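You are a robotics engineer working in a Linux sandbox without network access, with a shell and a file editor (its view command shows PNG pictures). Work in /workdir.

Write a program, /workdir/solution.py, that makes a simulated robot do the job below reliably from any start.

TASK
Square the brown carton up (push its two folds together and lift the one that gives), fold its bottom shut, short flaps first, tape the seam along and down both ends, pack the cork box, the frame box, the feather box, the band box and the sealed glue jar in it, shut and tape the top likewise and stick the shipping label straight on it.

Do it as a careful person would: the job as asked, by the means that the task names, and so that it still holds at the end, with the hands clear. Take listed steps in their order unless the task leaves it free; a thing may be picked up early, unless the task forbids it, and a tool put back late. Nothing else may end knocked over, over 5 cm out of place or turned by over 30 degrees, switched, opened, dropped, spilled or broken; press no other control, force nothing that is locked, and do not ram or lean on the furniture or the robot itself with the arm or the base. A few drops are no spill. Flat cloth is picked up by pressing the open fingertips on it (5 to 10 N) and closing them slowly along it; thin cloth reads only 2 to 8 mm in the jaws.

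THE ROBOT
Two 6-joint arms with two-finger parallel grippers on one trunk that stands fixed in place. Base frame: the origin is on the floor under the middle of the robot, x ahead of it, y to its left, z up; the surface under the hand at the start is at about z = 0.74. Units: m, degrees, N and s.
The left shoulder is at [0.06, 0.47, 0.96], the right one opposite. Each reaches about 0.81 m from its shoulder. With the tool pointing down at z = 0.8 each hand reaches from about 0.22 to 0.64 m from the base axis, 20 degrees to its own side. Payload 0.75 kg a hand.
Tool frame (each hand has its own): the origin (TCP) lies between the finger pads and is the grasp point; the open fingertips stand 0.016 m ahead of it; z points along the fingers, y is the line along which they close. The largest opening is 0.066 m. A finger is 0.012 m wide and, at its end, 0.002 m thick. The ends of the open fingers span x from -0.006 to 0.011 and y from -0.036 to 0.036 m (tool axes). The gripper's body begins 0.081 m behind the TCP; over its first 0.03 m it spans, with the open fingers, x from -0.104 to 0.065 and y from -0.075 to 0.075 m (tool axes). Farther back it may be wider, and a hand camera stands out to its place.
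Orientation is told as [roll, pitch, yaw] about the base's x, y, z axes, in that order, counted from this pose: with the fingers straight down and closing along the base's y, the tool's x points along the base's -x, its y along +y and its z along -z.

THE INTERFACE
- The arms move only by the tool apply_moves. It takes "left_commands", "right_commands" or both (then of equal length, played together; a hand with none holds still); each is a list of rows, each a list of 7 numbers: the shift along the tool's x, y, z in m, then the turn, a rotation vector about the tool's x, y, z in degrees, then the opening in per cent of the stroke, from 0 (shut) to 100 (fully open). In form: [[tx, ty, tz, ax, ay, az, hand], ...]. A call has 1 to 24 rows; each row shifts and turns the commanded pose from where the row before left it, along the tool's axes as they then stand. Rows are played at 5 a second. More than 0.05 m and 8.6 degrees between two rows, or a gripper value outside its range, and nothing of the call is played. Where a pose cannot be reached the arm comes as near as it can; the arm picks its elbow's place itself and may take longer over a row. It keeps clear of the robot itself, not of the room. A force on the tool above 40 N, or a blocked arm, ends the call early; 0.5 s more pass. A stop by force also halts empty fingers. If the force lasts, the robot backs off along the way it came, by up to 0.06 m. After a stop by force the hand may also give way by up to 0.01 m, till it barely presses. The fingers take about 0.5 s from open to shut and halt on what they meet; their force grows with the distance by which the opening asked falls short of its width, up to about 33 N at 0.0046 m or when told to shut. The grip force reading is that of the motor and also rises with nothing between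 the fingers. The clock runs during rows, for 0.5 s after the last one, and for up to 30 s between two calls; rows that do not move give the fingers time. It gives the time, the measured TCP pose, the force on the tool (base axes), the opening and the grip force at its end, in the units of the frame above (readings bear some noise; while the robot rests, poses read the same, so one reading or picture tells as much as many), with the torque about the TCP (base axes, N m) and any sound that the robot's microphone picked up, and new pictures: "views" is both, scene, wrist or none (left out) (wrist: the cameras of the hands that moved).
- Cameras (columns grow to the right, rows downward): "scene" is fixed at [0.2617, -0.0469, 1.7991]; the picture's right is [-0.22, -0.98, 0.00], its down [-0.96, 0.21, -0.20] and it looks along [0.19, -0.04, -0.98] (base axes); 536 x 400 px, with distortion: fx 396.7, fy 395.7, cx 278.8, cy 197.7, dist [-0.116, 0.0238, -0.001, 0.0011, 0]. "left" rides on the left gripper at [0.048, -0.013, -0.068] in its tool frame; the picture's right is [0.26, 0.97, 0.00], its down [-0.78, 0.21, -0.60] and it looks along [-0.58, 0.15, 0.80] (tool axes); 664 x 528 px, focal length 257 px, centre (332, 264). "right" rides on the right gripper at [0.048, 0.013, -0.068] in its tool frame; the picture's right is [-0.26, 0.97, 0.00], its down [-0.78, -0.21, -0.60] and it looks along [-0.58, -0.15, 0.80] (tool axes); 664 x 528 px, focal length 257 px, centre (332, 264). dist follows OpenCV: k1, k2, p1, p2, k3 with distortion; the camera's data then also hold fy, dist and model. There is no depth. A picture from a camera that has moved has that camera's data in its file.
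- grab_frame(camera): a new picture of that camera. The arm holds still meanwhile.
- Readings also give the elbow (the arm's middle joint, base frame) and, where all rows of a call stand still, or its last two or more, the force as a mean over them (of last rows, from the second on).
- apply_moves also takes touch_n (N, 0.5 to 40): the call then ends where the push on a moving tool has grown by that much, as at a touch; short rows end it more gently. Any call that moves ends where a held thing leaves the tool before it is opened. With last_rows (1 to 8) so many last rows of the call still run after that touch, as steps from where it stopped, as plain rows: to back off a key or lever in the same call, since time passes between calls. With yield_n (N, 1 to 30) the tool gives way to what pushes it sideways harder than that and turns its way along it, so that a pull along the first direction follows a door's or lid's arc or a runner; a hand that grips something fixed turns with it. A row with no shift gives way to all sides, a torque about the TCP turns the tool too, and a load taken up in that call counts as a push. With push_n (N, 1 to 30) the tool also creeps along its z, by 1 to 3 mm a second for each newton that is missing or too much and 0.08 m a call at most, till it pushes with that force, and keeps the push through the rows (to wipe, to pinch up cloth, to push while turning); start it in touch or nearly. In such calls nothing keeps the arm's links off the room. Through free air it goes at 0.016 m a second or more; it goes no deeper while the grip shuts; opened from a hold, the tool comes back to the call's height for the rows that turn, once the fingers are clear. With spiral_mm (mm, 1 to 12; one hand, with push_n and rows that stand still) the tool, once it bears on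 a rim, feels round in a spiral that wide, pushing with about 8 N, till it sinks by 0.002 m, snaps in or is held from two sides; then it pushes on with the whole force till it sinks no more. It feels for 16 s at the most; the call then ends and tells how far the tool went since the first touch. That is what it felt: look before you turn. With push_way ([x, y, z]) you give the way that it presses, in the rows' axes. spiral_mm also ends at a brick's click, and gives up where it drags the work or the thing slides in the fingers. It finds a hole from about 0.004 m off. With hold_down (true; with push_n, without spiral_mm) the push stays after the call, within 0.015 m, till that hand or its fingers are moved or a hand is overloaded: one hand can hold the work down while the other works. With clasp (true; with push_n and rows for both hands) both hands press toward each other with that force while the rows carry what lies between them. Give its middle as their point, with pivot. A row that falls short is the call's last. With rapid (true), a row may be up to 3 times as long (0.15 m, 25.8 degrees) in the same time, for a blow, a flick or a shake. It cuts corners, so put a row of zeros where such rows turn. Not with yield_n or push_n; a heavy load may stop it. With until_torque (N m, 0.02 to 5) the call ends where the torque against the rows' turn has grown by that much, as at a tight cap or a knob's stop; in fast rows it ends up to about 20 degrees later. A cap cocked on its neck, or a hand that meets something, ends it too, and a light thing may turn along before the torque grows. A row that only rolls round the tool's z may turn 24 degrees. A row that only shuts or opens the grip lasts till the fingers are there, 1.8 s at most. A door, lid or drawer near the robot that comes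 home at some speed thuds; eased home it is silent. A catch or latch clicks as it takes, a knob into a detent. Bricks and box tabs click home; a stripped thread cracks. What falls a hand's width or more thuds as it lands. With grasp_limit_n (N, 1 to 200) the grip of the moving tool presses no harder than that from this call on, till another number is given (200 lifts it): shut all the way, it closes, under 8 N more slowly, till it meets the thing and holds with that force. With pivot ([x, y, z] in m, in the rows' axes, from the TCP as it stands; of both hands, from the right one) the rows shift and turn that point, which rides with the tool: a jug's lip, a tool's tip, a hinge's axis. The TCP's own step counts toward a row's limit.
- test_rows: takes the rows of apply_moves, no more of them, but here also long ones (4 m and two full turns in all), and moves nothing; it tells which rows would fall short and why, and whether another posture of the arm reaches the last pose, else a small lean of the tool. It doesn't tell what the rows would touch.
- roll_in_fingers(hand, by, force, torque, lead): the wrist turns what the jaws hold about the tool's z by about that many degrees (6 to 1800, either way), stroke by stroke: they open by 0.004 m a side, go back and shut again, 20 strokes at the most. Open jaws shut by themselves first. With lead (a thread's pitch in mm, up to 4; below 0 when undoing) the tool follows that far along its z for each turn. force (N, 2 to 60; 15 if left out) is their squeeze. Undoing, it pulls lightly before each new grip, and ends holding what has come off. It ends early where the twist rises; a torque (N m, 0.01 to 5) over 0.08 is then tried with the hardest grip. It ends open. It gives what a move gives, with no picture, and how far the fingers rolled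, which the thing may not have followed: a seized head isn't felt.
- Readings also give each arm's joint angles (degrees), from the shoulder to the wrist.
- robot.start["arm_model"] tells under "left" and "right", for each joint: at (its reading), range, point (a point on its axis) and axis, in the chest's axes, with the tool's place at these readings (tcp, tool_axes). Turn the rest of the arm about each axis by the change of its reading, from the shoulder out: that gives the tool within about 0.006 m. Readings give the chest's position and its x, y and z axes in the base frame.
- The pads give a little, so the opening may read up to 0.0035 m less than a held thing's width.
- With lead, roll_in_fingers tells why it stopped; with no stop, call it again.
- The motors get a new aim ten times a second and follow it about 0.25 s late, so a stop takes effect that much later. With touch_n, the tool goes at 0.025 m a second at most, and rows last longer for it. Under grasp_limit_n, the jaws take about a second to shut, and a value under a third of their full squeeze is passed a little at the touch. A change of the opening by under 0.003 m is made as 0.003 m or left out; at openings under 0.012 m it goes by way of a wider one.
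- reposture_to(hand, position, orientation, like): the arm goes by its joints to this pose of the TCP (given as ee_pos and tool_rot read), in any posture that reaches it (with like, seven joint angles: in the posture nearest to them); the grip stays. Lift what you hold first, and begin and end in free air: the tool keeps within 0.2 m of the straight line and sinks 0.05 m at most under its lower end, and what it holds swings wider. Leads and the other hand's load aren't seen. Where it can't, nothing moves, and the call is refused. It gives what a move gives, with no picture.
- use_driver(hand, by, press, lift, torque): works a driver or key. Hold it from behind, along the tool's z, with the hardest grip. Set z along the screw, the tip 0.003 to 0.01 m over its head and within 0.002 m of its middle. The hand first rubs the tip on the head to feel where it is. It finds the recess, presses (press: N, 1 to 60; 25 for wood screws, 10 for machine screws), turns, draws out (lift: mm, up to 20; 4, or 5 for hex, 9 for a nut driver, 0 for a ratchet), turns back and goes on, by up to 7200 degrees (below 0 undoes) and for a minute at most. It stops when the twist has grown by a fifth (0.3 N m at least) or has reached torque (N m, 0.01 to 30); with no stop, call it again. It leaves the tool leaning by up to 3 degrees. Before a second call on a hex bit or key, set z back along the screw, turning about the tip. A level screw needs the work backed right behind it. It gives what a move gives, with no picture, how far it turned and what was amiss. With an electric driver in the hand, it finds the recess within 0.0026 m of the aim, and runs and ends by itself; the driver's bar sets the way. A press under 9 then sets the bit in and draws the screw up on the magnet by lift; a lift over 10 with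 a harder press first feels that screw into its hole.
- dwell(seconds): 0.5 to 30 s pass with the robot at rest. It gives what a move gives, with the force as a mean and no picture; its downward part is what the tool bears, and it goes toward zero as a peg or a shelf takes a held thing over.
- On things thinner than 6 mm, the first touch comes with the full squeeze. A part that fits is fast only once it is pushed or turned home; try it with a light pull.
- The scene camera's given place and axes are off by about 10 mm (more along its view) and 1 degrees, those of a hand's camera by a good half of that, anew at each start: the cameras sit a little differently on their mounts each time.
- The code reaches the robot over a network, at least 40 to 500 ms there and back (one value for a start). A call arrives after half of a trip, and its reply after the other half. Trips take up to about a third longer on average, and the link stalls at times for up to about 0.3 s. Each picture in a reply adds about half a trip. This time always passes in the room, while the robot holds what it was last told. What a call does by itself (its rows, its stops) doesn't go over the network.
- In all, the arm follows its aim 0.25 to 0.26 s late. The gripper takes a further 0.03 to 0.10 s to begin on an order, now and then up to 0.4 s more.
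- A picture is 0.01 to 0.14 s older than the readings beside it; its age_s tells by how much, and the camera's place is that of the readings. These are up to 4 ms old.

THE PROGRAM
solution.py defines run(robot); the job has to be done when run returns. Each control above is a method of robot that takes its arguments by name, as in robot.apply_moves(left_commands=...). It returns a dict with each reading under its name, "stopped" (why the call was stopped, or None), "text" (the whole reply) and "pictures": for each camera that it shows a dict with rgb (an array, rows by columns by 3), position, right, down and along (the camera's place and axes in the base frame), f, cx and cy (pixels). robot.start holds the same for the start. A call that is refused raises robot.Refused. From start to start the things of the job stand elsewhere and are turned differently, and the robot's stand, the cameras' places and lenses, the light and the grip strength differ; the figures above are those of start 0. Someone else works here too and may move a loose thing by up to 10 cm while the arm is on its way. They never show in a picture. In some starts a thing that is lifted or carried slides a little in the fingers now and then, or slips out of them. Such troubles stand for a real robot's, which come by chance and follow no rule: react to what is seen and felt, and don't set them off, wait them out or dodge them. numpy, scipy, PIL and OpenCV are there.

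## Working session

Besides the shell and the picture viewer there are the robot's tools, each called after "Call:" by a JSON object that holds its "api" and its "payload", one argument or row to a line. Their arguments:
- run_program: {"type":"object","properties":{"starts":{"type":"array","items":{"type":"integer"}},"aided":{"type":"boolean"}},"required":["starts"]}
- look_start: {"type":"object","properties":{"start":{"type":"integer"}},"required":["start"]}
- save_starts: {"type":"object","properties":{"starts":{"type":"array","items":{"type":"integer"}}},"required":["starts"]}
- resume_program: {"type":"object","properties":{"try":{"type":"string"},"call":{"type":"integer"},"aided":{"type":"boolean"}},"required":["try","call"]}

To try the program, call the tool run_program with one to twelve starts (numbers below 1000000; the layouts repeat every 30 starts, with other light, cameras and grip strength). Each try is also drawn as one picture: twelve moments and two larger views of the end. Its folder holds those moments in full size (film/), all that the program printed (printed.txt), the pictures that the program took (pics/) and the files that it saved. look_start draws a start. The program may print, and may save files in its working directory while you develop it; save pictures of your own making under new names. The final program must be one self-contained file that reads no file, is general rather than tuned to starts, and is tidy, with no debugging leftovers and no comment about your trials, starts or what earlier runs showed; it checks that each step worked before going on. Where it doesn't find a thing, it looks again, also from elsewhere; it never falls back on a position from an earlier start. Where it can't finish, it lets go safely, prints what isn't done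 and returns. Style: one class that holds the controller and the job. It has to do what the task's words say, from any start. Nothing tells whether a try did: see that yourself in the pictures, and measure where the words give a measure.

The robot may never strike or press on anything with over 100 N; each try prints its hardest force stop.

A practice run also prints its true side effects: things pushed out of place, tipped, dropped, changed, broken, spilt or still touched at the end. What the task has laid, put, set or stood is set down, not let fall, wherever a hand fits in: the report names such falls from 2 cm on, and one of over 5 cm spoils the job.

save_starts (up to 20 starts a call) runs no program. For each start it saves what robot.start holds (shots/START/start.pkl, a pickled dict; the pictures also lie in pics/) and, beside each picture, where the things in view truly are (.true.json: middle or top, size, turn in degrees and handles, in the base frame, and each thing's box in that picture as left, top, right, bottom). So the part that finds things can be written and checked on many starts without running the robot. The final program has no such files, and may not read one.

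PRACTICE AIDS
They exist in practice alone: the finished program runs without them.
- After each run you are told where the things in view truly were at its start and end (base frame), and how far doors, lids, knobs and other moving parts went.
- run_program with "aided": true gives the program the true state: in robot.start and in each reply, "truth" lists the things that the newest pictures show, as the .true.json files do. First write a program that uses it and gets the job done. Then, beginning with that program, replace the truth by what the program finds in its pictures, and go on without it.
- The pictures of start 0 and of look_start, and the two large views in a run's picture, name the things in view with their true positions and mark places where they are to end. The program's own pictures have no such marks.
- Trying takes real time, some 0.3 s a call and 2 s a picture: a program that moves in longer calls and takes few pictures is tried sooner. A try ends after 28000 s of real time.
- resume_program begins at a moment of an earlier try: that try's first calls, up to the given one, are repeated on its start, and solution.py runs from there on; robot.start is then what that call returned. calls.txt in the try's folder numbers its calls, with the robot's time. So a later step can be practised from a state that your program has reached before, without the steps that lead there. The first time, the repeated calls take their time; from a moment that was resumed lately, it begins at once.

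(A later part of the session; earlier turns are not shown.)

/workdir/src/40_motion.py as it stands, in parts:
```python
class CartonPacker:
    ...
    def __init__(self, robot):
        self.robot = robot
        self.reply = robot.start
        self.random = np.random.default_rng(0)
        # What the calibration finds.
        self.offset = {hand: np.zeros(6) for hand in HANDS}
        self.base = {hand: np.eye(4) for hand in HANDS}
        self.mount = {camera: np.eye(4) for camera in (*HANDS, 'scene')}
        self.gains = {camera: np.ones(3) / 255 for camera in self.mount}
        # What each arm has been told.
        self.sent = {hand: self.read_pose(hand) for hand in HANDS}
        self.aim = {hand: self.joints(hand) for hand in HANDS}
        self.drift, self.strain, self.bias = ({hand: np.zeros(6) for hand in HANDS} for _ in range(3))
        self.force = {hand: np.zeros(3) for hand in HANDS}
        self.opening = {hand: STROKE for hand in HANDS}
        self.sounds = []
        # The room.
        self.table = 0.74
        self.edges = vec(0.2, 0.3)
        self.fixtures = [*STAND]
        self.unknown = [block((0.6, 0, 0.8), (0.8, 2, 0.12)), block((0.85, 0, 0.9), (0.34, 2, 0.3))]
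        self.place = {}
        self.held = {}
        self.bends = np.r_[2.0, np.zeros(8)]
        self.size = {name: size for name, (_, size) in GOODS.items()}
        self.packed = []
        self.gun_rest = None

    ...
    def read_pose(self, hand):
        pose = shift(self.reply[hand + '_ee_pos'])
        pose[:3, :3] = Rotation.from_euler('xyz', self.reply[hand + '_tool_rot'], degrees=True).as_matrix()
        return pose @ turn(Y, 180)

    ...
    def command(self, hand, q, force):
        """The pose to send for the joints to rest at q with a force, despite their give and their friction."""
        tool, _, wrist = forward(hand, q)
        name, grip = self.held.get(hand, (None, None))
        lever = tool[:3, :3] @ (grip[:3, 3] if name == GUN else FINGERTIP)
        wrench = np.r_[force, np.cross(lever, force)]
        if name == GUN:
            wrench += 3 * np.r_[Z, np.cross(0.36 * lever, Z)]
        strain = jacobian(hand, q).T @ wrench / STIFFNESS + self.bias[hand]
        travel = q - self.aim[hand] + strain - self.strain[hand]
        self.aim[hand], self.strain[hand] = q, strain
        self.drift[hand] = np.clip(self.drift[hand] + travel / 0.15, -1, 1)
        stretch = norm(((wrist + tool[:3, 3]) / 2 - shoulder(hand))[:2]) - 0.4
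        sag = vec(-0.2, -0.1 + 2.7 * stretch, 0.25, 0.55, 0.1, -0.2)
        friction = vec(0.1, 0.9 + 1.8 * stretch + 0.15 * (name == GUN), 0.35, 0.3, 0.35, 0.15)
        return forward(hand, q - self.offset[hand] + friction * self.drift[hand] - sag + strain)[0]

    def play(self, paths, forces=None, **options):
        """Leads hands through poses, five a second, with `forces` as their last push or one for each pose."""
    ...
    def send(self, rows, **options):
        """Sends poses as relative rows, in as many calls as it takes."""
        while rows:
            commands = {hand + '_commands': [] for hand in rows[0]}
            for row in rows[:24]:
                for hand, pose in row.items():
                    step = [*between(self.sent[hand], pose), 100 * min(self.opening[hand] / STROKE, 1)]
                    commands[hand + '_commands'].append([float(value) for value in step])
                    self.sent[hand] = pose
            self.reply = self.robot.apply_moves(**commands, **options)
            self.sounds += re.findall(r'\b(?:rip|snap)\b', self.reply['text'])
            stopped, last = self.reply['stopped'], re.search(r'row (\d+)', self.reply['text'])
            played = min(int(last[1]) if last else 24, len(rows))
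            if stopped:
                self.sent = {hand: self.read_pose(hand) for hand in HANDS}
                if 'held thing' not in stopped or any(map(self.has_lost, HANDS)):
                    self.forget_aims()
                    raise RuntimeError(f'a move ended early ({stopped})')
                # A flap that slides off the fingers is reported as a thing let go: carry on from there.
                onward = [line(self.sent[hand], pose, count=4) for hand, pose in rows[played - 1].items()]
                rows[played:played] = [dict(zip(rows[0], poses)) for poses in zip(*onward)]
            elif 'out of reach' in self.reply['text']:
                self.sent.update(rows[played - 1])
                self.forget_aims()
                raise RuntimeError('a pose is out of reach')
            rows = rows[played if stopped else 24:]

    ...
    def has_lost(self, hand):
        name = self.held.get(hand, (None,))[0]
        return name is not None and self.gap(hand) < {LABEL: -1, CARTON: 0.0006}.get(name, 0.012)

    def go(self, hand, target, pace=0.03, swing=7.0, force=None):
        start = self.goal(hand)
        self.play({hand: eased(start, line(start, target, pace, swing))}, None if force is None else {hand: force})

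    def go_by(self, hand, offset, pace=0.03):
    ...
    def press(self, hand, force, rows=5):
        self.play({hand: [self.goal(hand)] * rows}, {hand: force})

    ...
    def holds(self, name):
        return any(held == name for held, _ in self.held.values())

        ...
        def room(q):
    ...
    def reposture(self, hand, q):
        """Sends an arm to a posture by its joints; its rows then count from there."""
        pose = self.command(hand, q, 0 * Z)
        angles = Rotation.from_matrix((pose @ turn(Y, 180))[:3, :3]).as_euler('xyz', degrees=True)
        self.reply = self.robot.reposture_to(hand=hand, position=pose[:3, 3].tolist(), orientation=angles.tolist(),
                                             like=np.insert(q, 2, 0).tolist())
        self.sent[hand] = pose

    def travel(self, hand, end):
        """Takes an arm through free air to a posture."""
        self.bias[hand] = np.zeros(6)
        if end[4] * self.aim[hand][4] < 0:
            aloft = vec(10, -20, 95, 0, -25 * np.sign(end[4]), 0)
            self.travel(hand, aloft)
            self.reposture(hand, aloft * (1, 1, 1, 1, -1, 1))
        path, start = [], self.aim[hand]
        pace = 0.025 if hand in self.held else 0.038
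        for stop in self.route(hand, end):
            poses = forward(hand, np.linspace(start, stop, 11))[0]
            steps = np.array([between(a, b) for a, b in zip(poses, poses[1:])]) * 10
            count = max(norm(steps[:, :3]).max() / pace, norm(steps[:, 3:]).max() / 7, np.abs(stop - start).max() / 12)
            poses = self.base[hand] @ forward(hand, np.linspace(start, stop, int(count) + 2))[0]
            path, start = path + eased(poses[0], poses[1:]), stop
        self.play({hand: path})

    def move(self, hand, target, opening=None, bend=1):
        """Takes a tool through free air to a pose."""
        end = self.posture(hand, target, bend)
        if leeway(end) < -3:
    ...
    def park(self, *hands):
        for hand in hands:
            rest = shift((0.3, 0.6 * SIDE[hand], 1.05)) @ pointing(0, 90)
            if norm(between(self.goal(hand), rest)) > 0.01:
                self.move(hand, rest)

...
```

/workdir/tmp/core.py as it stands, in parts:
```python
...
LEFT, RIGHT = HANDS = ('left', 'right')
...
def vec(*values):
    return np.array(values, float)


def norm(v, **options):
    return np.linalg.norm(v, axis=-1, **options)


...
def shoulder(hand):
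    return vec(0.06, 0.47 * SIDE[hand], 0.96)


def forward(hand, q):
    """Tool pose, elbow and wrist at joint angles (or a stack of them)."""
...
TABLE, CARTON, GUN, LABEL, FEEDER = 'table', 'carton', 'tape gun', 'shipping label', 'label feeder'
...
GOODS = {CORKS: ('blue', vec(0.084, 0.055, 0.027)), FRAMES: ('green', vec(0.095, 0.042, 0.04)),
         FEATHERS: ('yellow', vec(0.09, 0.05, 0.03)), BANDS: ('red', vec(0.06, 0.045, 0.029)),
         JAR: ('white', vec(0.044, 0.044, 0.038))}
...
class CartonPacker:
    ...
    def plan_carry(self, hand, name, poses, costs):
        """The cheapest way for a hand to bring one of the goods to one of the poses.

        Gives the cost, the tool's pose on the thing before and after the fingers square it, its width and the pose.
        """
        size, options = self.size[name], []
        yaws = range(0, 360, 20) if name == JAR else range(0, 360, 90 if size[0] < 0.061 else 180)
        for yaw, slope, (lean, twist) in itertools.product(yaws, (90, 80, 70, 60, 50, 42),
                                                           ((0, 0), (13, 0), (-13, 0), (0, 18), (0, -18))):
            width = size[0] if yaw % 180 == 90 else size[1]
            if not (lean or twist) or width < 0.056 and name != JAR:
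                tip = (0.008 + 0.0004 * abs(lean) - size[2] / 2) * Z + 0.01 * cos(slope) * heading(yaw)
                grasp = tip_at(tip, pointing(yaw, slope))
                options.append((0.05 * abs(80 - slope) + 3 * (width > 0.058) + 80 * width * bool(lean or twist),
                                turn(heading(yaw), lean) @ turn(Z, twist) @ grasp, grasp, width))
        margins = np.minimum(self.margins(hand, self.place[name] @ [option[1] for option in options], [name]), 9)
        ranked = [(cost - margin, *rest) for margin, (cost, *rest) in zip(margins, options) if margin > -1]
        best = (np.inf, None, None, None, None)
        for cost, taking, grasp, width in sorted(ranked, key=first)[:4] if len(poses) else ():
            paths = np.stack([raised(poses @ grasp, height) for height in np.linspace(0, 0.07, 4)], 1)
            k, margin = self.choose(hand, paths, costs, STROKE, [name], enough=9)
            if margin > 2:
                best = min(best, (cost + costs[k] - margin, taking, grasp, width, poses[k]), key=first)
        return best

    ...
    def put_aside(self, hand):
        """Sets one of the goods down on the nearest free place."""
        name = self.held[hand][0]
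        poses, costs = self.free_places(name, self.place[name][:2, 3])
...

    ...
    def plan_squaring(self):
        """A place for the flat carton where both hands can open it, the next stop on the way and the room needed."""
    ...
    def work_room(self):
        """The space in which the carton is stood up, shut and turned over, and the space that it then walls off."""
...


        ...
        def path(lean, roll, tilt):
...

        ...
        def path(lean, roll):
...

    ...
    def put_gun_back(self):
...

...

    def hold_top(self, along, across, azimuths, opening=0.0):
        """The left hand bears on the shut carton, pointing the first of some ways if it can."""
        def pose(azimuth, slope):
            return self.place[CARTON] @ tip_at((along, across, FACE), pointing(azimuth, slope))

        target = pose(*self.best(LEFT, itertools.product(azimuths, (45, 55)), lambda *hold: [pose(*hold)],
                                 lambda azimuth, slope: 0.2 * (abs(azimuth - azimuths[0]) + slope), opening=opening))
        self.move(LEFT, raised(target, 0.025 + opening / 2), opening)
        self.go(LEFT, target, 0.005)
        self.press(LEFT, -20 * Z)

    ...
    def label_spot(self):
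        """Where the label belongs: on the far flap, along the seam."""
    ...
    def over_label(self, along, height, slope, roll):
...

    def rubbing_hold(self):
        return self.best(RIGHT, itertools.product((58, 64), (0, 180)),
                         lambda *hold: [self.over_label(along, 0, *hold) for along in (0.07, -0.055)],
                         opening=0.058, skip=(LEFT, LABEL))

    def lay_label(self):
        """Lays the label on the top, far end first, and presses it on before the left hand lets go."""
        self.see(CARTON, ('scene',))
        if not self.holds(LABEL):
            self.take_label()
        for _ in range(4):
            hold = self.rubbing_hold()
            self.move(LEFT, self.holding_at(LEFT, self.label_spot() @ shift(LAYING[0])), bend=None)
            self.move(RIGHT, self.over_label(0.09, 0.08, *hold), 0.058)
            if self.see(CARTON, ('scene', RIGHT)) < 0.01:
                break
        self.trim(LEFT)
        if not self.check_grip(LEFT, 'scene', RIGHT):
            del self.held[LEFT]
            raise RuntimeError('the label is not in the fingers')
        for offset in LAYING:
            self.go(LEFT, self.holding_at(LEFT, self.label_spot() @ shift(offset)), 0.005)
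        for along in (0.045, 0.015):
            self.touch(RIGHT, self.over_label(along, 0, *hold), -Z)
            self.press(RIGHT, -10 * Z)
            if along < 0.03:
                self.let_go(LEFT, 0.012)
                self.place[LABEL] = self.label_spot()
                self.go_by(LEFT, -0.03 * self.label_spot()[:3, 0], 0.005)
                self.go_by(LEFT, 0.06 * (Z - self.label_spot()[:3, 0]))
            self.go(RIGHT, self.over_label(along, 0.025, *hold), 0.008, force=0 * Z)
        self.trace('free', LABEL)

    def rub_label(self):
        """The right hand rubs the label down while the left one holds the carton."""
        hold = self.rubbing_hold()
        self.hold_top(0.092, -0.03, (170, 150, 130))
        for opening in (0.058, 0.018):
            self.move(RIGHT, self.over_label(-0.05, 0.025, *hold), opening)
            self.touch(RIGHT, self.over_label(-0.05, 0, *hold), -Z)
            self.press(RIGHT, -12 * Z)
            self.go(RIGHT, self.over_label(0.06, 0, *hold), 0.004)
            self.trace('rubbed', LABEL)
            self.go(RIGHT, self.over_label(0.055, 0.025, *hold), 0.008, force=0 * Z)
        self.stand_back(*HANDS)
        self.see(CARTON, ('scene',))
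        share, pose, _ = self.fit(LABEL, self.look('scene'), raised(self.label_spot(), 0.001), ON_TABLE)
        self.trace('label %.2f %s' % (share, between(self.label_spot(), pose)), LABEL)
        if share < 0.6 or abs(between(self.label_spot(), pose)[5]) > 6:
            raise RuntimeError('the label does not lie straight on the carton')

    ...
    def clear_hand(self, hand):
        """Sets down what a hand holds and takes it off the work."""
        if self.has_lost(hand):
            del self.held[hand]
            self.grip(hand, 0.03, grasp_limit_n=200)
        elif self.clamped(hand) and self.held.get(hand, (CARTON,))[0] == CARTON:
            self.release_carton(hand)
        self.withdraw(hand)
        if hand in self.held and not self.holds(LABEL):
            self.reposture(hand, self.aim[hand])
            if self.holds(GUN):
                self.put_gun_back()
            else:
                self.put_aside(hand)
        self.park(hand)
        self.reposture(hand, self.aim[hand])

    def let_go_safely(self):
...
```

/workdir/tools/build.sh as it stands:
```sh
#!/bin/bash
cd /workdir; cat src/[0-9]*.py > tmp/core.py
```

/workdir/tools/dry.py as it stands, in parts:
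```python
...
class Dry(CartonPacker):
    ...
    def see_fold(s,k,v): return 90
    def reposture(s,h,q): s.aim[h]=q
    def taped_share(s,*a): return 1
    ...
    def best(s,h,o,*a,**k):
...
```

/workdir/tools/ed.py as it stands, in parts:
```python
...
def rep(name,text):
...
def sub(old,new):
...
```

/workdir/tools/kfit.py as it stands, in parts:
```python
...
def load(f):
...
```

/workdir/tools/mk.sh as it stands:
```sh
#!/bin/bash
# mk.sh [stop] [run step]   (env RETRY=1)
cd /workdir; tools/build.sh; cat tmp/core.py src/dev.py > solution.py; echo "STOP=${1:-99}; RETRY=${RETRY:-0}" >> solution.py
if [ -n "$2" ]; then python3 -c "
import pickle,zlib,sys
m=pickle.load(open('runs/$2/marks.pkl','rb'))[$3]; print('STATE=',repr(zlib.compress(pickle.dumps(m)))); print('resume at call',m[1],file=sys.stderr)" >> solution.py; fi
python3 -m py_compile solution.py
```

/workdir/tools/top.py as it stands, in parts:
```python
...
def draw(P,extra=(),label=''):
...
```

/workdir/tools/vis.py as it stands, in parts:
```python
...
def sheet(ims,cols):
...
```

Call:
{"api": "run_program", "payload": {
  "starts": [0,6,13],
  "aided": true
}}

```text
start 0: the program ran to its end; ended at 336 s after 132 calls; force stops 0; side effects: none; picture: runs/096_start0/film.png
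truly, at the start (base frame, m): brown carton middle [0.39, -0.174, 0.742], turned -68.0 degrees; cork box middle [0.325, 0.031, 0.753], turned 174.0 degrees; brown carton inside top [0.348, -0.191, 0.818], turned -68.0 degrees; frame box middle [0.448, 0.032, 0.76], turned 171.0 degrees; feather box middle [0.336, 0.216, 0.755], turned 150.0 degrees; band box middle [0.481, 0.24, 0.754], turned 179.0 degrees; sealed glue jar middle [0.467, 0.149, 0.759], turned -27.0 degrees; shipping label middle [0.568, 0.125, 0.815], turned -110.0 degrees; brown carton left bottom flap middle [0.3, -0.178, 0.748], turned to 0.0 degrees (shut 90.0, open 0.0); brown carton left wall middle [0.378, -0.146, 0.748], turned to 2.0 degrees (shut 90.0, open 0.0); brown carton front bottom flap middle [0.307, -0.208, 0.742], turned to 0.0 degrees (shut 90.0, open 0.0); brown carton left top flap middle [0.457, -0.115, 0.748], turned to 0.0 degrees (shut 90.0, open 0.0); brown carton front top flap middle [0.472, -0.141, 0.742], turned to 0.0 degrees (shut 90.0, open 0.0); brown carton back bottom flap middle [0.363, -0.347, 0.751], turned to 0.0 degrees (shut 90.0, open 0.0); brown carton back wall middle [0.446, -0.313, 0.751], turned to 178.0 degrees (shut 90.0, open 0.0); label feeder middle [0.593, 0.116, 0.777], turned -110.0 degrees
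truly, at the end (base frame, m): brown carton middle [0.39, -0.174, 0.742], turned -68.0 degrees; cork box middle [0.325, 0.031, 0.753], turned 174.0 degrees; brown carton inside top [0.348, -0.191, 0.818], turned -68.0 degrees; frame box middle [0.448, 0.032, 0.76], turned 171.0 degrees; feather box middle [0.336, 0.216, 0.755], turned 150.0 degrees; band box middle [0.481, 0.24, 0.754], turned 179.0 degrees; sealed glue jar middle [0.467, 0.149, 0.759], turned -27.0 degrees; shipping label middle [0.568, 0.125, 0.815], turned -110.0 degrees; glued skirt middle [0.355, -0.758, 0.781], turned 90.0 degrees; glued skirt middle [0.445, -0.758, 0.781], turned 90.0 degrees; red tape gun middle [0.476, -0.519, 0.769], turned 13.0 degrees; glued skirt middle [0.4, -0.842, 0.781], turned 90.0 degrees; glued skirt middle [0.535, -0.758, 0.781], turned 90.0 degrees; brown carton right bottom flap middle [0.378, -0.373, 0.744], turned to -0.0 degrees (shut 90.0, open 0.0); brown carton back bottom flap middle [0.363, -0.347, 0.751], turned to 0.0 degrees (shut 90.0, open 0.0); glued skirt middle [0.49, -0.842, 0.781], turned 90.0 degrees
truly, parts that move: brown carton left bottom flap turns from 90 (shut) to 0 (open) degrees: 0 at the start, 0 to 0 on the way, 0 at the end; brown carton left wall turns from 90 (shut) to 0 (open) degrees: 2 at the start, 2 to 2 on the way, 2 at the end; brown carton front bottom flap turns from 90 (shut) to 0 (open) degrees: 0 at the start, 0 to 0 on the way, 0 at the end; brown carton left top flap turns from 90 (shut) to 0 (open) degrees: 0 at the start, 0 to 0 on the way, 0 at the end; brown carton front top flap turns from 90 (shut) to 0 (open) degrees: 0 at the start, 0 to 0 on the way, 0 at the end; brown carton back bottom flap turns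 from 90 (shut) to 0 (open) degrees: 0 at the start, 0 to 0 on the way, 0 at the end; brown carton back wall turns from 90 (shut) to 0 (open) degrees: 178 at the start, 178 to 178 on the way, 178 at the end; brown carton back top flap turns from 90 (shut) to 0 (open) degrees: 0 at the start, 0 to 0 on the way, 0 at the end

start 6: the program ran to its end; ended at 326 s after 132 calls; force stops 0; side effects: none; picture: runs/096_start6/film.png
truly, at the start (base frame, m): brown carton middle [0.368, -0.256, 0.742], turned -77.0 degrees; cork box middle [0.33, 0.038, 0.753], turned -29.0 degrees; brown carton inside top [0.325, -0.265, 0.818], turned -77.0 degrees; frame box middle [0.451, -0.062, 0.76], turned 87.0 degrees; feather box middle [0.331, 0.146, 0.755], turned 101.0 degrees; band box middle [0.599, -0.087, 0.754], turned -171.0 degrees; sealed glue jar middle [0.35, -0.09, 0.759], turned -115.0 degrees; shipping label middle [0.473, 0.094, 0.815], turned -67.0 degrees; label feeder middle [0.497, 0.104, 0.777], turned -67.0 degrees; brown carton back wall middle [0.401, -0.402, 0.751], turned to 178.0 degrees (shut 90.0, open 0.0); brown carton back top flap middle [0.487, -0.383, 0.751], turned to 0.0 degrees (shut 90.0, open 0.0); brown carton back bottom flap middle [0.314, -0.421, 0.751], turned to 0.0 degrees (shut 90.0, open 0.0); brown carton left wall middle [0.362, -0.226, 0.748], turned to 2.0 degrees (shut 90.0, open 0.0); brown carton front top flap middle [0.455, -0.236, 0.742], turned to 0.0 degrees (shut 90.0, open 0.0); brown carton left top flap middle [0.444, -0.208, 0.748], turned to 0.0 degrees (shut 90.0, open 0.0); brown carton front bottom flap middle [0.281, -0.275, 0.742], turned to 0.0 degrees (shut 90.0, open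 0.0)
truly, at the end (base frame, m): brown carton middle [0.368, -0.256, 0.742], turned -77.0 degrees; cork box middle [0.33, 0.038, 0.753], turned -29.0 degrees; brown carton inside top [0.325, -0.265, 0.818], turned -77.0 degrees; frame box middle [0.451, -0.062, 0.76], turned 87.0 degrees; feather box middle [0.331, 0.146, 0.755], turned 101.0 degrees; band box middle [0.599, -0.087, 0.754], turned -171.0 degrees; sealed glue jar middle [0.35, -0.09, 0.759], turned -115.0 degrees; shipping label middle [0.473, 0.094, 0.815], turned -67.0 degrees; red tape gun middle [0.462, -0.644, 0.769], turned -1.0 degrees; brown carton right bottom flap middle [0.324, -0.45, 0.744], turned to -0.0 degrees (shut 90.0, open 0.0); brown carton back bottom flap middle [0.314, -0.421, 0.751], turned to 0.0 degrees (shut 90.0, open 0.0); glued skirt middle [0.355, -0.858, 0.781], turned 90.0 degrees; brown carton back wall middle [0.401, -0.402, 0.751], turned to 178.0 degrees (shut 90.0, open 0.0); glued skirt middle [0.445, -0.858, 0.781], turned 90.0 degrees; brown carton back top flap middle [0.487, -0.383, 0.751], turned to 0.0 degrees (shut 90.0, open 0.0); glued skirt middle [0.535, -0.858, 0.781], turned 90.0 degrees
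truly, parts that move: brown carton back wall turns from 90 (shut) to 0 (open) degrees: 178 at the start, 178 to 178 on the way, 178 at the end; brown carton back top flap turns from 90 (shut) to 0 (open) degrees: 0 at the start, 0 to 0 on the way, 0 at the end; brown carton back bottom flap turns from 90 (shut) to 0 (open) degrees: 0 at the start, 0 to 0 on the way, 0 at the end; brown carton left wall turns from 90 (shut) to 0 (open) degrees: 2 at the start, 2 to 2 on the way, 2 at the end; brown carton front top flap turns from 90 (shut) to 0 (open) degrees: 0 at the start, 0 to 0 on the way, 0 at the end; brown carton left top flap turns from 90 (shut) to 0 (open) degrees: 0 at the start, 0 to 0 on the way, 0 at the end; brown carton front bottom flap turns from 90 (shut) to 0 (open) degrees: 0 at the start, 0 to 0 on the way, 0 at the end; brown carton left bottom flap turns from 90 (shut) to 0 (open) degrees: 0 at the start, 0 to 0 on the way, 0 at the end

start 13: the program ran to its end; ended at 331 s after 132 calls; force stops 0; side effects: none; picture: runs/096_start13/film.png
truly, at the start (base frame, m): brown carton middle [0.389, -0.169, 0.742], turned -68.0 degrees; cork box middle [0.409, 0.05, 0.753], turned 140.0 degrees; brown carton inside top [0.348, -0.185, 0.818], turned -68.0 degrees; frame box middle [0.42, 0.166, 0.76], turned 126.0 degrees; feather box middle [0.315, 0.196, 0.755], turned -92.0 degrees; band box middle [0.515, 0.183, 0.754], turned 170.0 degrees; sealed glue jar middle [0.661, 0.188, 0.759], turned -61.0 degrees; shipping label middle [0.584, 0.059, 0.815], turned -101.0 degrees; brown carton left bottom flap middle [0.299, -0.173, 0.748], turned to 0.0 degrees (shut 90.0, open 0.0); brown carton left wall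 middle [0.378, -0.141, 0.748], turned to 2.0 degrees (shut 90.0, open 0.0); brown carton front bottom flap middle [0.307, -0.202, 0.742], turned to 0.0 degrees (shut 90.0, open 0.0); brown carton left top flap middle [0.457, -0.109, 0.748], turned to 0.0 degrees (shut 90.0, open 0.0); brown carton front top flap middle [0.472, -0.135, 0.742], turned to 0.0 degrees (shut 90.0, open 0.0); brown carton back bottom flap middle [0.363, -0.341, 0.751], turned to 0.0 degrees (shut 90.0, open 0.0); brown carton back wall middle [0.446, -0.308, 0.751], turned to 178.0 degrees (shut 90.0, open 0.0); label feeder middle [0.609, 0.055, 0.777], turned -101.0 degrees
truly, at the end (base frame, m): brown carton middle [0.389, -0.169, 0.742], turned -68.0 degrees; cork box middle [0.409, 0.05, 0.753], turned 140.0 degrees; brown carton inside top [0.348, -0.185, 0.818], turned -68.0 degrees; frame box middle [0.42, 0.166, 0.76], turned 126.0 degrees; feather box middle [0.315, 0.196, 0.755], turned -92.0 degrees; band box middle [0.515, 0.183, 0.754], turned 170.0 degrees; sealed glue jar middle [0.661, 0.188, 0.759], turned -61.0 degrees; shipping label middle [0.584, 0.059, 0.815], turned -101.0 degrees; glued skirt middle [0.355, -0.758, 0.781], turned 90.0 degrees; glued skirt middle [0.445, -0.758, 0.781], turned 90.0 degrees; glued skirt middle [0.4, -0.842, 0.781], turned 90.0 degrees; glued skirt middle [0.535, -0.758, 0.781], turned 90.0 degrees; red tape gun middle [0.524, -0.499, 0.769], turned 21.0 degrees; brown carton back bottom flap middle [0.363, -0.341, 0.751], turned to 0.0 degrees (shut 90.0, open 0.0); glued skirt middle [0.49, -0.842, 0.781], turned 90.0 degrees; brown carton back wall middle [0.446, -0.308, 0.751], turned to 178.0 degrees (shut 90.0, open 0.0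)
truly, parts that move: brown carton left bottom flap turns from 90 (shut) to 0 (open) degrees: 0 at the start, 0 to 0 on the way, 0 at the end; brown carton left wall turns from 90 (shut) to 0 (open) degrees: 2 at the start, 2 to 2 on the way, 2 at the end; brown carton front bottom flap turns from 90 (shut) to 0 (open) degrees: 0 at the start, 0 to 0 on the way, 0 at the end; brown carton left top flap turns from 90 (shut) to 0 (open) degrees: 0 at the start, 0 to 0 on the way, 0 at the end; brown carton front top flap turns from 90 (shut) to 0 (open) degrees: 0 at the start, 0 to 0 on the way, 0 at the end; brown carton back bottom flap turns from 90 (shut) to 0 (open) degrees: 0 at the start, 0 to 0 on the way, 0 at the end; brown carton back wall turns from 90 (shut) to 0 (open) degrees: 178 at the start, 178 to 178 on the way, 178 at the end; brown carton back top flap turns from 90 (shut) to 0 (open) degrees: 0 at the start, 0 to 0 on the way, 0 at the end
```

```bash
cd /workdir && cat > tmp/sagfit.py <<'EOF'
import sys; sys.path.insert(0,'/workdir/tools')
from vis import *
R=[]
for f in sorted(glob.glob('runs/096_*/sag.pkl')):
    D=pickle.load(open(f,'rb'))
    for h in HANDS:
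        E=np.array([m-q for hh,q,d,m in D if hh==h]); ez=np.array([forward(h,m)[0][:3,3]-forward(h,q)[0][:3,3] for hh,q,d,m in D if hh==h])*1e3
        print(f[9:16],h[0],E.mean(0).round(2),E.std(0).round(2),ez.mean(0).round(1),ez.std(0).round(1))
    for h,q,d,m in D:
        tool,_,wrist=forward(h,q); st=norm(((wrist+tool[:3,3])/2-shoulder(h))[:2])-.4
        R.append((st,d,m-q,h,q))
st=np.array([r[0] for r in R]); d=np.array([r[1] for r in R]); e=np.array([r[2] for r in R]); Q=np.array([r[4] for r in R])
for j in range(6):
    A=np.c_[np.ones(len(st)),st,d[:,j],d[:,j]*st]; c=np.linalg.lstsq(A,e[:,j],rcond=None)[0]; print(j,c.round(2),(e[:,j]-A@c).std().round(2))
EOF
python3 tmp/sagfit.py
```

```text
start0/ l [ 0.23  1.27 -0.04 -0.59 -0.1   0.21] [0.15 0.2  0.32 0.25 0.29 0.28] [ 0.4 -0.5 -9. ] [1.2 1.2 3.2]
start0/ r [ 0.18  1.22  0.08 -0.55 -0.01  0.26] [0.13 0.17 0.21 0.23 0.26 0.23] [  0.   0. -10.] [1.2 1.3 3.6]
start13 l [ 0.25  1.27  0.06 -0.64 -0.19  0.26] [0.17 0.22 0.26 0.28 0.25 0.31] [ 0.3 -0.6 -9.4] [1.1 1.4 3.1]
start13 r [ 0.17  1.22  0.14 -0.49 -0.08  0.2 ] [0.1  0.21 0.25 0.25 0.2  0.24] [ -0.    0.  -10.2] [1.1 1.2 3.1]
start6/ l [ 0.21  1.3   0.02 -0.57 -0.15  0.16] [0.14 0.17 0.26 0.29 0.22 0.35] [ 0.4 -0.4 -9.4] [1.  1.2 3.4]
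start6/ r [ 0.19  1.18  0.13 -0.49 -0.01  0.23] [0.13 0.19 0.3  0.3  0.18 0.26] [-0.2  0.1 -9.9] [1.2 1.3 3.4]
0 [ 0.21 -0.06 -0.06  0.04] 0.13
1 [ 1.26  0.56 -0.11 -0.01] 0.17
2 [ 0.08 -0.27 -0.12 -0.12] 0.25
3 [-0.55  0.05  0.11  0.27] 0.25
4 [-0.07  0.55  0.08 -0.18] 0.22
5 [ 0.21 -0.14 -0.07  0.02] 0.27
```

```bash
cd /workdir && python3 - <<'EOF'
import sys; sys.path.insert(0,'tools')
from ed import *
sub('''        sag = vec(-0.2, -0.1 + 2.7 * stretch, 0.25, 0.55, 0.1, -0.2)
        friction = vec(0.1, 0.9 + 1.8 * stretch + 0.15 * (name == GUN), 0.35, 0.3, 0.35, 0.15)
''','''        sag = vec(0, 1.16 + 3.25 * stretch, 0.33, 0, 0.5 * stretch, 0)
        friction = vec(0.15, 1 + 1.8 * stretch + 0.1 * (name == GUN), 0.45, 0.22, 0.3, 0.2)
''')
sub('''        self.sent[hand] = pose

    def travel''','''        self.sent[hand] = pose
        self.adrift.discard(hand)

    def travel''')
sub('''        self.play({hand: path})

    def move''','''        self.play({hand: path})
        if hand in self.adrift:
            self.reposture(hand, end)

    def move''')
sub('''        # What each arm has been told.
        self.sent = {hand: self.read_pose(hand) for hand in HANDS}
''','''        # What each arm has been told; for one that is adrift, the pose that its rows count from is only guessed.
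        self.sent = {hand: self.read_pose(hand) for hand in HANDS}
        self.adrift = set(HANDS)
''')
sub('''                self.sent = {hand: self.read_pose(hand) for hand in HANDS}
                if 'held thing' ''','''                self.sent, self.adrift = {hand: self.read_pose(hand) for hand in HANDS}, set(HANDS)
                if 'held thing' ''')
sub('''                self.sent.update(rows[played - 1])
''','''                self.sent.update(rows[played - 1])
                self.adrift.update(rows[0])
''')
sub('''        if hand in self.held and not self.holds(LABEL):
            self.reposture(hand, self.aim[hand])
            if self.holds(GUN):
                self.put_gun_back()
            else:
                self.put_aside(hand)
        self.park(hand)
        self.reposture(hand, self.aim[hand])
''','''        name = self.held.get(hand, (None,))[0]
        if name == GUN:
            self.put_gun_back()
        elif name in GOODS:
            self.put_aside(hand)
        self.park(hand)
''')
EOF
grep -n "held thing" runs/09[01]*/printed.txt runs/088*/printed.txt | cut -c1-150 | head; grep -h -B3 -A1 "rub_label" runs/091_start[25]/printed.txt | cut -c1-220 | head -20
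```

```text
runs/091_start2/printed.txt:37:  NOTE 208 stopped in row 3 (left hand): the held thing left the tool; the commanded pose is now the measured one
runs/091_start2/printed.txt:43:  NOTE 226 stopped in row 3 (right hand): the held thing left the tool; the commanded pose is now the measured one
runs/091_start2/printed.txt:44:  NOTE 228 stopped in row 3 (right hand): the held thing left the tool; the commanded pose is now the measured one
runs/091_start3/printed.txt:37:  NOTE 213 stopped in row 3 (left hand): the held thing left the tool; the commanded pose is now the measured one
runs/091_start3/printed.txt:38:  NOTE 215 stopped in row 3 (left hand): the held thing left the tool; the commanded pose is now the measured one
runs/091_start3/printed.txt:44:  NOTE 235 stopped in row 3 (right hand): the held thing left the tool; the commanded pose is now the measured one
runs/091_start3/printed.txt:133:  NOTE 617 stopped in row 3 (left hand): the held thing left the tool; the commanded pose is now the measured one
runs/091_start3/printed.txt:139:  NOTE 635 stopped in row 3 (right hand): the held thing left the tool; the commanded pose is now the measured one
runs/091_start4/printed.txt:31:  NOTE 173 stopped in row 3 (left hand): the held thing left the tool; the commanded pose is now the measured one
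runs/091_start4/printed.txt:32:  NOTE 175 stopped in row 3 (left hand): the held thing left the tool; the commanded pose is now the measured one
  825 rubbed yaw -42(-41.7) off 1,0,1 tilt0 [0.844, 0.845] l e-4,0,3 F4,-5,23 r e-21,20,0 F-14,1,16
  NOTE 831 stopped in row 5 (right hand): the force on the tool passed its limit at 45 N (the readings are from after the stop) (hand on the other arm); the commanded pose
Mishap: a move ended early (stopped in row 5 (right hand): the force on the tool passed its limit at 45 N (the readings are from after the stop) (hand on the other arm); the commanded pose is now the measured one).
  831 MISHAP rub_label:2047 press:664 play:609 send:628 at 385,-127,792/-42 nz90 err 1,1,-0/0.2 sq 88(92) fb90 lt91 ft90 bt90 rt91 l e0,0,0 F0,1,4 r e0,0,0 F1,-1,2
  838 see carto sh0.66 x1 d2 ?
--
  809 rubbed yaw -40(-40.6) off 6,5,2 tilt0 [0.844, 0.845] l e5,1,3 F2,-6,27 r e-24,23,-0 F-14,-1,13
  NOTE 811 stopped in row 5 (left hand): the force on the tool passed its limit at 40 N (the readings are from after the stop) (hand on the other arm); the commanded pose 
Mishap: a move ended early (stopped in row 5 (left hand): the force on the tool passed its limit at 40 N (the readings are from after the stop) (hand on the other arm); the commanded pose is now the measured one).
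  811 MISHAP rub_label:2045 move:827 travel:818 play:609 send:628 at 398,-134,794/-41 nz90 err -5,1,-1/0.1 sq 88(92) ft90 lt94 bt90 rt91 l e0,0,0 F0,0,0 r e0,0,0 F-8,-5,1
  818 see carto sh0.60 x1 d2 ?
```

```bash
cd /workdir && python3 - <<'EOF'
import sys; sys.path.insert(0,'tools')
from ed import *
rep('rubbing_hold','''
    def rubbing_hold(self, *skip):
        return self.best(RIGHT, itertools.product((52, 58, 64), (0, 180)),
                         lambda *hold: [self.over_label(along, 0, *hold) for along in (0.07, -0.055)],
                         opening=0.058, skip=skip)
''')
sub('''            hold = self.rubbing_hold()
            self.move(LEFT''','''            hold = self.rubbing_hold(LEFT)
            self.move(LEFT''')
sub('''        hold = self.rubbing_hold()
        self.hold_top(0.092, -0.03, (170, 150, 130))
''','''        self.hold_top(0.094, -0.03, (170, 150, 130), slopes=(33, 40))
        hold = self.rubbing_hold(LABEL)
''')
sub("def hold_top(self, along, across, azimuths, opening=0.0):","def hold_top(self, along, across, azimuths, opening=0.0, slopes=(45, 55)):")
sub("itertools.product(azimuths, (45, 55))","itertools.product(azimuths, slopes)")
sub('''            self.press(RIGHT, -12 * Z)
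            self.go(RIGHT, self.over_label(0.06, 0, *hold), 0.004)
''','''            self.press(RIGHT, -11 * Z)
            self.go(RIGHT, self.over_label(0.062, 0, *hold), 0.004, force=6 * self.label_spot()[:3, 0] - 11 * Z)
''')
sub("self.go(RIGHT, self.over_label(0.055, 0.025, *hold), 0.008, force=0 * Z)","self.go(RIGHT, self.over_label(0.05, 0.025, *hold), 0.008, force=0 * Z)")
EOF
tools/build.sh; sed -i 's/^    def reposture(s,h,q): s.aim\[h\]=q/    def reposture(s,h,q): s.aim[h]=q; s.adrift.discard(h)/' tools/dry.py; (time python3 tools/dry.py 1 14) 2>&1 | cut -c1-200 | head -40
```

```text
0 1 2 3 4 5 6 7 8 9 10 11 12 13 14 15 LEE travel:826 l 3 [ 42.  66.  26.  13.  73. -42.] LEE pick:1126 l 3 [ 42.  67.  29.  14.  68. -44.] LEE pick:1127 l -0 [ 42.  70.  30.  14.  65. -45.] LEE pick:1
16 17 18 19 20 21 22 23 24 25 26 27 28 29 
real	9m14.256s
user	17m47.282s
sys	0m25.960s
```

```bash
cd /workdir && python3 - <<'EOF'
import sys; sys.path.insert(0,'tools')
from ed import *
sub('''        ranked = [(cost - margin, *rest) for margin, (cost, *rest) in zip(margins, options) if margin > -1]
''','''        ranked = [(cost - min(margin, 4 * margin - 12), *rest)
                  for margin, (cost, *rest) in zip(margins, options) if margin > -1]
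''')
EOF
tools/build.sh; V=1 W=200 python3 tools/dry.py 1 1 15 6 | cut -c1-200; RETRY=1 tools/mk.sh
```

```text
15 23s c69 p31 (0.50,-0.20,-105) COfr LEE travel:826 l 2 [ 47.  65.  25.  -5.  74. -35.] LEE pick:1127 l 1 [ 47.  69.  31.  -5.  65. -34.] LEE pick:1128 l 1 [ 47.  69.  31.  -5.  65. -34.] LEE pick:11
6 36s c110 p50 (0.43,-0.24,-115) cofrBAGL (120,) (120,)
```

```bash
cd /workdir && cat > tmp/l15.py <<'EOF'
import sys; sys.argv=['',1,1]; sys.path.insert(0,'/workdir/tools')
from dry import *
from top import draw, sheet
ims=[]
for k in (15,6):
    P=Dry(k); t,s,room=P.plan_squaring(); ims.append(draw(P,[*room[-len(room)+5:],*P.work_room()],str(k)))
    P.__dict__.update(pickle.load(open(f'/workdir/tmp/dry/{k}_2.pkl','rb'))); ims.append(draw(P))
sheet(ims,2)
EOF
python3 tmp/l15.py
```

```text
(no output)
```

View /workdir/tmp/a.png

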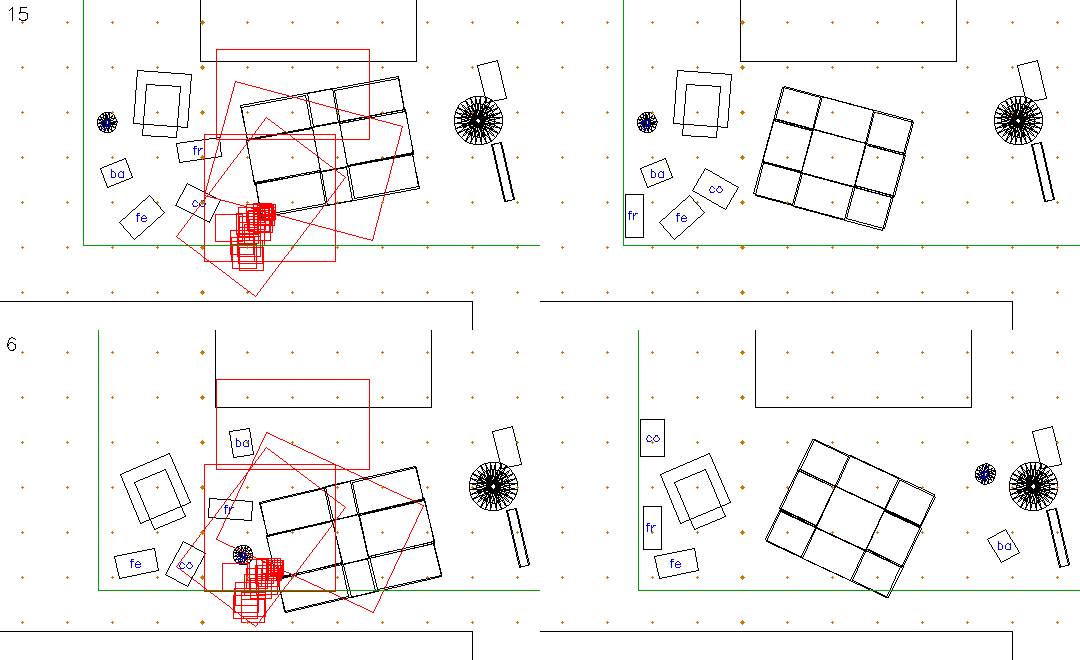

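```bash
cd /workdir && sed -i 's/min(margin, 4 \* margin - 12)/min(margin, 8 * margin - 28)/' src/60_goods.py; tools/build.sh; V=1 W=160 python3 tools/dry.py 1 1 15 6 | cut -c1-200; RETRY=1 tools/mk.sh
```

```text
15 22s c69 p31 (0.50,-0.20,-105) COFR (120,)
6 34s c110 p50 (0.43,-0.24,-115) cofrBAGL (120,) (120,)
```

Call:
{"api": "run_program", "payload": {
  "starts": [31,36,37,38,9,10,11,12,13,14,15,16],
  "aided": true
}}

```text
start 31: the program ran to its end; ended at 748 s after 305 calls; force stops 0; side effects: none; picture: runs/097_start31/film.png
truly, at the start (base frame, m): brown carton middle [0.366, -0.122, 0.742], turned -66.0 degrees; cork box middle [0.325, 0.057, 0.753], turned 11.0 degrees; brown carton inside top [0.326, -0.14, 0.819], turned -66.0 degrees; frame box middle [0.497, -0.009, 0.76], turned -84.0 degrees; feather box middle [0.337, 0.171, 0.755], turned -24.0 degrees; band box middle [0.548, 0.165, 0.754], turned 45.0 degrees; sealed glue jar middle [0.578, 0.259, 0.759], turned 69.0 degrees; shipping label middle [0.594, -0.06, 0.815], turned -71.0 degrees; brown carton left wall middle [0.354, -0.094, 0.748], turned to 2.0 degrees (shut 90.0, open 0.0); brown carton left top flap middle [0.432, -0.06, 0.748], turned to 0.0 degrees (shut 90.0, open 0.0); brown carton front top flap middle [0.448, -0.086, 0.742], turned to -0.0 degrees (shut 90.0, open 0.0); brown carton back wall middle [0.427, -0.259, 0.751], turned to 178.0 degrees (shut 90.0, open 0.0); brown carton left bottom flap middle [0.277, -0.129, 0.748], turned to 0.0 degrees (shut 90.0, open 0.0); brown carton front bottom flap middle [0.285, -0.158, 0.742], turned to -0.0 degrees (shut 90.0, open 0.0); brown carton back top flap middle [0.508, -0.223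, 0.751], turned to 0.0 degrees (shut 90.0, open 0.0); brown carton back bottom flap middle [0.346, -0.295, 0.751], turned to 0.0 degrees (shut 90.0, open 0.0)
truly, at the end (base frame, m): brown carton middle [0.446, -0.086, 0.866], turned 141.0 degrees; cork box middle [0.426, 0.121, 0.753], turned 60.0 degrees; brown carton inside top [0.398, -0.146, 0.911], turned 141.0 degrees; frame box middle [0.404, 0.242, 0.76], turned 1.0 degrees; feather box middle [0.337, 0.171, 0.755], turned -24.0 degrees; band box middle [0.548, 0.165, 0.754], turned 45.0 degrees; sealed glue jar middle [0.578, 0.259, 0.759], turned 69.0 degrees; shipping label middle [0.594, -0.06, 0.815], turned -71.0 degrees; glued skirt middle [0.355, -0.758, 0.781], turned 90.0 degrees; glued skirt middle [0.445, -0.758, 0.781], turned 90.0 degrees; red tape gun middle [0.477, -0.508, 0.769], turned 14.0 degrees; glued skirt middle [0.4, -0.842, 0.781], turned 90.0 degrees; glued skirt middle [0.535, -0.758, 0.781], turned 90.0 degrees; brown carton back bottom flap middle [0.339, -0.207, 0.954], turned to -12.0 degrees (shut 90.0, open 0.0); glued skirt middle [0.49, -0.842, 0.781], turned 90.0 degrees; brown carton back wall middle [0.344, -0.201, 0.866], turned to 92.6 degrees (shut 90.0, open 0.0)
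truly, parts that move: brown carton left wall turns from 90 (shut) to 0 (open) degrees: 2 at the start, 2 to 135 on the way, 87.4 at the end; brown carton left top flap turns from 90 (shut) to 0 (open) degrees: 0 at the start, 0 to 0 on the way, 0 at the end; brown carton front top flap turns from 90 (shut) to 0 (open) degrees: -0 at the start, -0 to 3.3 on the way, 1.4 at the end; brown carton back wall turns from 90 (shut) to 0 (open) degrees: 178 at the start, 45 to 178 on the way, 92.6 at the end; brown carton left bottom flap turns from 90 (shut) to 0 (open) degrees: 0 at the start, 0 to 146.7 on the way, 85.7 at the end; brown carton front bottom flap turns from 90 (shut) to 0 (open) degrees: -0 at the start, -25.7 to 1 on the way, -11.2 at the end; brown carton back top flap turns from 90 (shut) to 0 (open) degrees: 0 at the start, -0.1 to 1.2 on the way, 0.5 at the end; brown carton back bottom flap turns from 90 (shut) to 0 (open) degrees: 0 at the start, -28.2 to 0.8 on the way, -12 at the end

start 36: the program ran to its end; ended at 2028 s after 831 calls; force stops 0; side effects: none; picture: runs/097_start36/film.png
truly, at the start (base frame, m): brown carton middle [0.368, -0.256, 0.742], turned -77.0 degrees; cork box middle [0.33, 0.038, 0.753], turned -29.0 degrees; brown carton inside top [0.325, -0.265, 0.818], turned -77.0 degrees; frame box middle [0.451, -0.062, 0.76], turned 87.0 degrees; feather box middle [0.33, 0.146, 0.755], turned 101.0 degrees; band box middle [0.599, -0.087, 0.754], turned -171.0 degrees; sealed glue jar middle [0.35, -0.09, 0.759], turned -115.0 degrees; shipping label middle [0.473, 0.094, 0.815], turned -67.0 degrees; label feeder middle [0.497, 0.104, 0.777], turned -67.0 degrees; brown carton left wall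 middle [0.362, -0.226, 0.748], turned to 2.0 degrees (shut 90.0, open 0.0); brown carton left bottom flap middle [0.279, -0.245, 0.748], turned to 0.0 degrees (shut 90.0, open 0.0); brown carton left top flap middle [0.445, -0.208, 0.748], turned to 0.0 degrees (shut 90.0, open 0.0); brown carton front bottom flap middle [0.281, -0.275, 0.742], turned to 0.0 degrees (shut 90.0, open 0.0); brown carton front top flap middle [0.455, -0.236, 0.742], turned to 0.0 degrees (shut 90.0, open 0.0); brown carton back wall middle [0.401, -0.402, 0.751], turned to 178.0 degrees (shut 90.0, open 0.0); brown carton back bottom flap middle [0.314, -0.421, 0.751], turned to 0.0 degrees (shut 90.0, open 0.0)
truly, at the end (base frame, m): brown carton middle [0.437, -0.076, 0.792], turned -40.0 degrees; shipping label middle [0.408, -0.112, 0.845], turned -130.0 degrees; red tape gun middle [0.468, -0.644, 0.769], turned 0.0 degrees; glued skirt middle [0.355, -0.858, 0.781], turned 90.0 degrees; glued skirt middle [0.445, -0.858, 0.781], turned 90.0 degrees; glued skirt middle [0.535, -0.858, 0.781], turned 90.0 degrees; glued skirt middle [0.4, -0.942, 0.781], turned 90.0 degrees
truly, parts that move: brown carton left wall turns from 90 (shut) to 0 (open) degrees: 2 at the start, 2 to 135 on the way, 88.7 at the end; brown carton left bottom flap turns from 90 (shut) to 0 (open) degrees: 0 at the start, 0 to 148.8 on the way, 89.7 at the end; brown carton left top flap turns from 90 (shut) to 0 (open) degrees: 0 at the start, 0 to 147.1 on the way, 90.3 at the end; brown carton front bottom flap turns from 90 (shut) to 0 (open) degrees: 0 at the start, -27.3 to 90.4 on the way, 90 at the end; brown carton front top flap turns from 90 (shut) to 0 (open) degrees: 0 at the start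, -56.1 to 90.4 on the way, 90.4 at the end; brown carton back wall turns from 90 (shut) to 0 (open) degrees: 178 at the start, 45 to 178 on the way, 91.3 at the end; brown carton back bottom flap turns from 90 (shut) to 0 (open) degrees: 0 at the start, -27.1 to 90.5 on the way, 90 at the end; brown carton back top flap turns from 90 (shut) to 0 (open) degrees: 0 at the start, -50.2 to 90.4 on the way, 90.2 at the end

start 37: the program ran to its end; ended at 1824 s after 740 calls; force stops 1, the hardest at 40 N; side effects: none; picture: runs/097_start37/film.png
truly, at the start (base frame, m): brown carton middle [0.49, -0.071, 0.742], turned -74.0 degrees; cork box middle [0.389, 0.16, 0.753], turned 11.0 degrees; brown carton inside top [0.447, -0.083, 0.818], turned -74.0 degrees; frame box middle [0.503, 0.174, 0.76], turned -95.0 degrees; feather box middle [0.387, 0.259, 0.755], turned -92.0 degrees; band box middle [0.463, 0.343, 0.754], turned -97.0 degrees; sealed glue jar middle [0.594, 0.348, 0.759], turned 126.0 degrees; shipping label middle [0.657, 0.172, 0.815], turned -98.0 degrees; brown carton left bottom flap middle [0.4, -0.065, 0.748], turned to 0.0 degrees (shut 90.0, open 0.0); brown carton front bottom flap middle [0.404, -0.095, 0.742], turned to 0.0 degrees (shut 90.0, open 0.0); brown carton left wall middle [0.482, -0.042, 0.748], turned to 2.0 degrees (shut 90.0, open 0.0); brown carton back bottom flap middle [0.445, -0.239, 0.751], turned to 0.0 degrees (shut 90.0, open 0.0); brown carton back wall middle [0.53, -0.215, 0.751], turned to 178.0 degrees (shut 90.0, open 0.0); brown carton left top flap middle [0.564, -0.019, 0.748], turned to 0.0 degrees (shut 90.0, open 0.0); brown carton front top flap middle [0.575, -0.047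, 0.742], turned to 0.0 degrees (shut 90.0, open 0.0); brown carton back top flap middle [0.616, -0.191, 0.751], turned to 0.0 degrees (shut 90.0, open 0.0)
truly, at the end (base frame, m): brown carton middle [0.498, 0.071, 0.793], turned -13.0 degrees; cork box middle [0.523, 0.008, 0.761], turned 78.0 degrees; brown carton inside top [0.48, -0.003, 0.748], turned -13.0 degrees; frame box middle [0.495, 0.003, 0.798], turned 85.0 degrees; feather box middle [0.451, 0.021, 0.762], turned 76.0 degrees; band box middle [0.508, -0.062, 0.762], turned 164.0 degrees; shipping label middle [0.657, 0.172, 0.815], turned -98.0 degrees; glued skirt middle [0.405, -0.658, 0.781], turned 90.0 degrees; glued skirt middle [0.495, -0.658, 0.781], turned 90.0 degrees; glued skirt middle [0.45, -0.742, 0.781], turned 90.0 degrees; glued skirt middle [0.54, -0.742, 0.781], turned 90.0 degrees; blank cork middle [0.385, -0.834, 0.757], turned -90.0 degrees; glued skirt middle [0.585, -0.658, 0.781], turned 90.0 degrees; blank cork middle [0.385, -0.882, 0.757], turned -90.0 degrees; red tape gun middle [0.5, -0.399, 0.769], turned 15.0 degrees
truly, parts that move: brown carton left bottom flap turns from 90 (shut) to 0 (open) degrees: 0 at the start, -0.1 to 150.2 on the way, 89.7 at the end; brown carton front bottom flap turns from 90 (shut) to 0 (open) degrees: 0 at the start, -26.7 to 90.4 on the way, 90 at the end; brown carton left wall turns from 90 (shut) to 0 (open) degrees: 2 at the start, 2 to 135 on the way, 88.9 at the end; brown carton back bottom flap turns from 90 (shut) to 0 (open) degrees: 0 at the start, -26.9 to 90.4 on the way, 89.9 at the end; brown carton back wall turns from 90 (shut) to 0 (open) degrees: 178 at the start, 45 to 178 on the way, 91.1 at the end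; brown carton left top flap turns from 90 (shut) to 0 (open) degrees: 0 at the start, 0 to 144.5 on the way, 80.4 at the end; brown carton front top flap turns from 90 (shut) to 0 (open) degrees: 0 at the start, -53.8 to 2.2 on the way, -8 at the end; brown carton back top flap turns from 90 (shut) to 0 (open) degrees: 0 at the start, -56.3 to 29.6 on the way, 11.4 at the end

start 38: the program ran to its end; ended at 650 s after 259 calls; force stops 0; side effects: none; picture: runs/097_start38/film.png
truly, at the start (base frame, m): brown carton middle [0.417, -0.24, 0.742], turned -67.0 degrees; cork box middle [0.369, -0.015, 0.753], turned 101.0 degrees; brown carton inside top [0.376, -0.257, 0.819], turned -67.0 degrees; frame box middle [0.411, 0.13, 0.76], turned 70.0 degrees; feather box middle [0.309, 0.122, 0.755], turned -169.0 degrees; band box middle [0.617, 0.25, 0.754], turned 72.0 degrees; sealed glue jar middle [0.46, 0.252, 0.759], turned 4.0 degrees; shipping label middle [0.527, 0.105, 0.815], turned -124.0 degrees; brown carton left bottom flap middle [0.327, -0.245, 0.748], turned to 0.0 degrees (shut 90.0, open 0.0); brown carton left wall middle [0.406, -0.212, 0.748], turned to 2.0 degrees (shut 90.0, open 0.0); brown carton front bottom flap middle [0.335, -0.274, 0.742], turned to -0.0 degrees (shut 90.0, open 0.0); brown carton left top flap middle [0.484, -0.179, 0.748], turned to 0.0 degrees (shut 90.0, open 0.0); brown carton front top flap middle [0.499, -0.206, 0.742], turned to -0.0 degrees (shut 90.0, open 0.0); brown carton back bottom flap middle [0.393, -0.412, 0.751], turned to 0.0 degrees (shut 90.0, open 0.0); brown carton back wall middle [0.475, -0.378, 0.751], turned to 178.0 degrees (shut 90.0, open 0.0); brown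 carton back top flap middle [0.557, -0.344, 0.751], turned to 0.0 degrees (shut 90.0, open 0.0)
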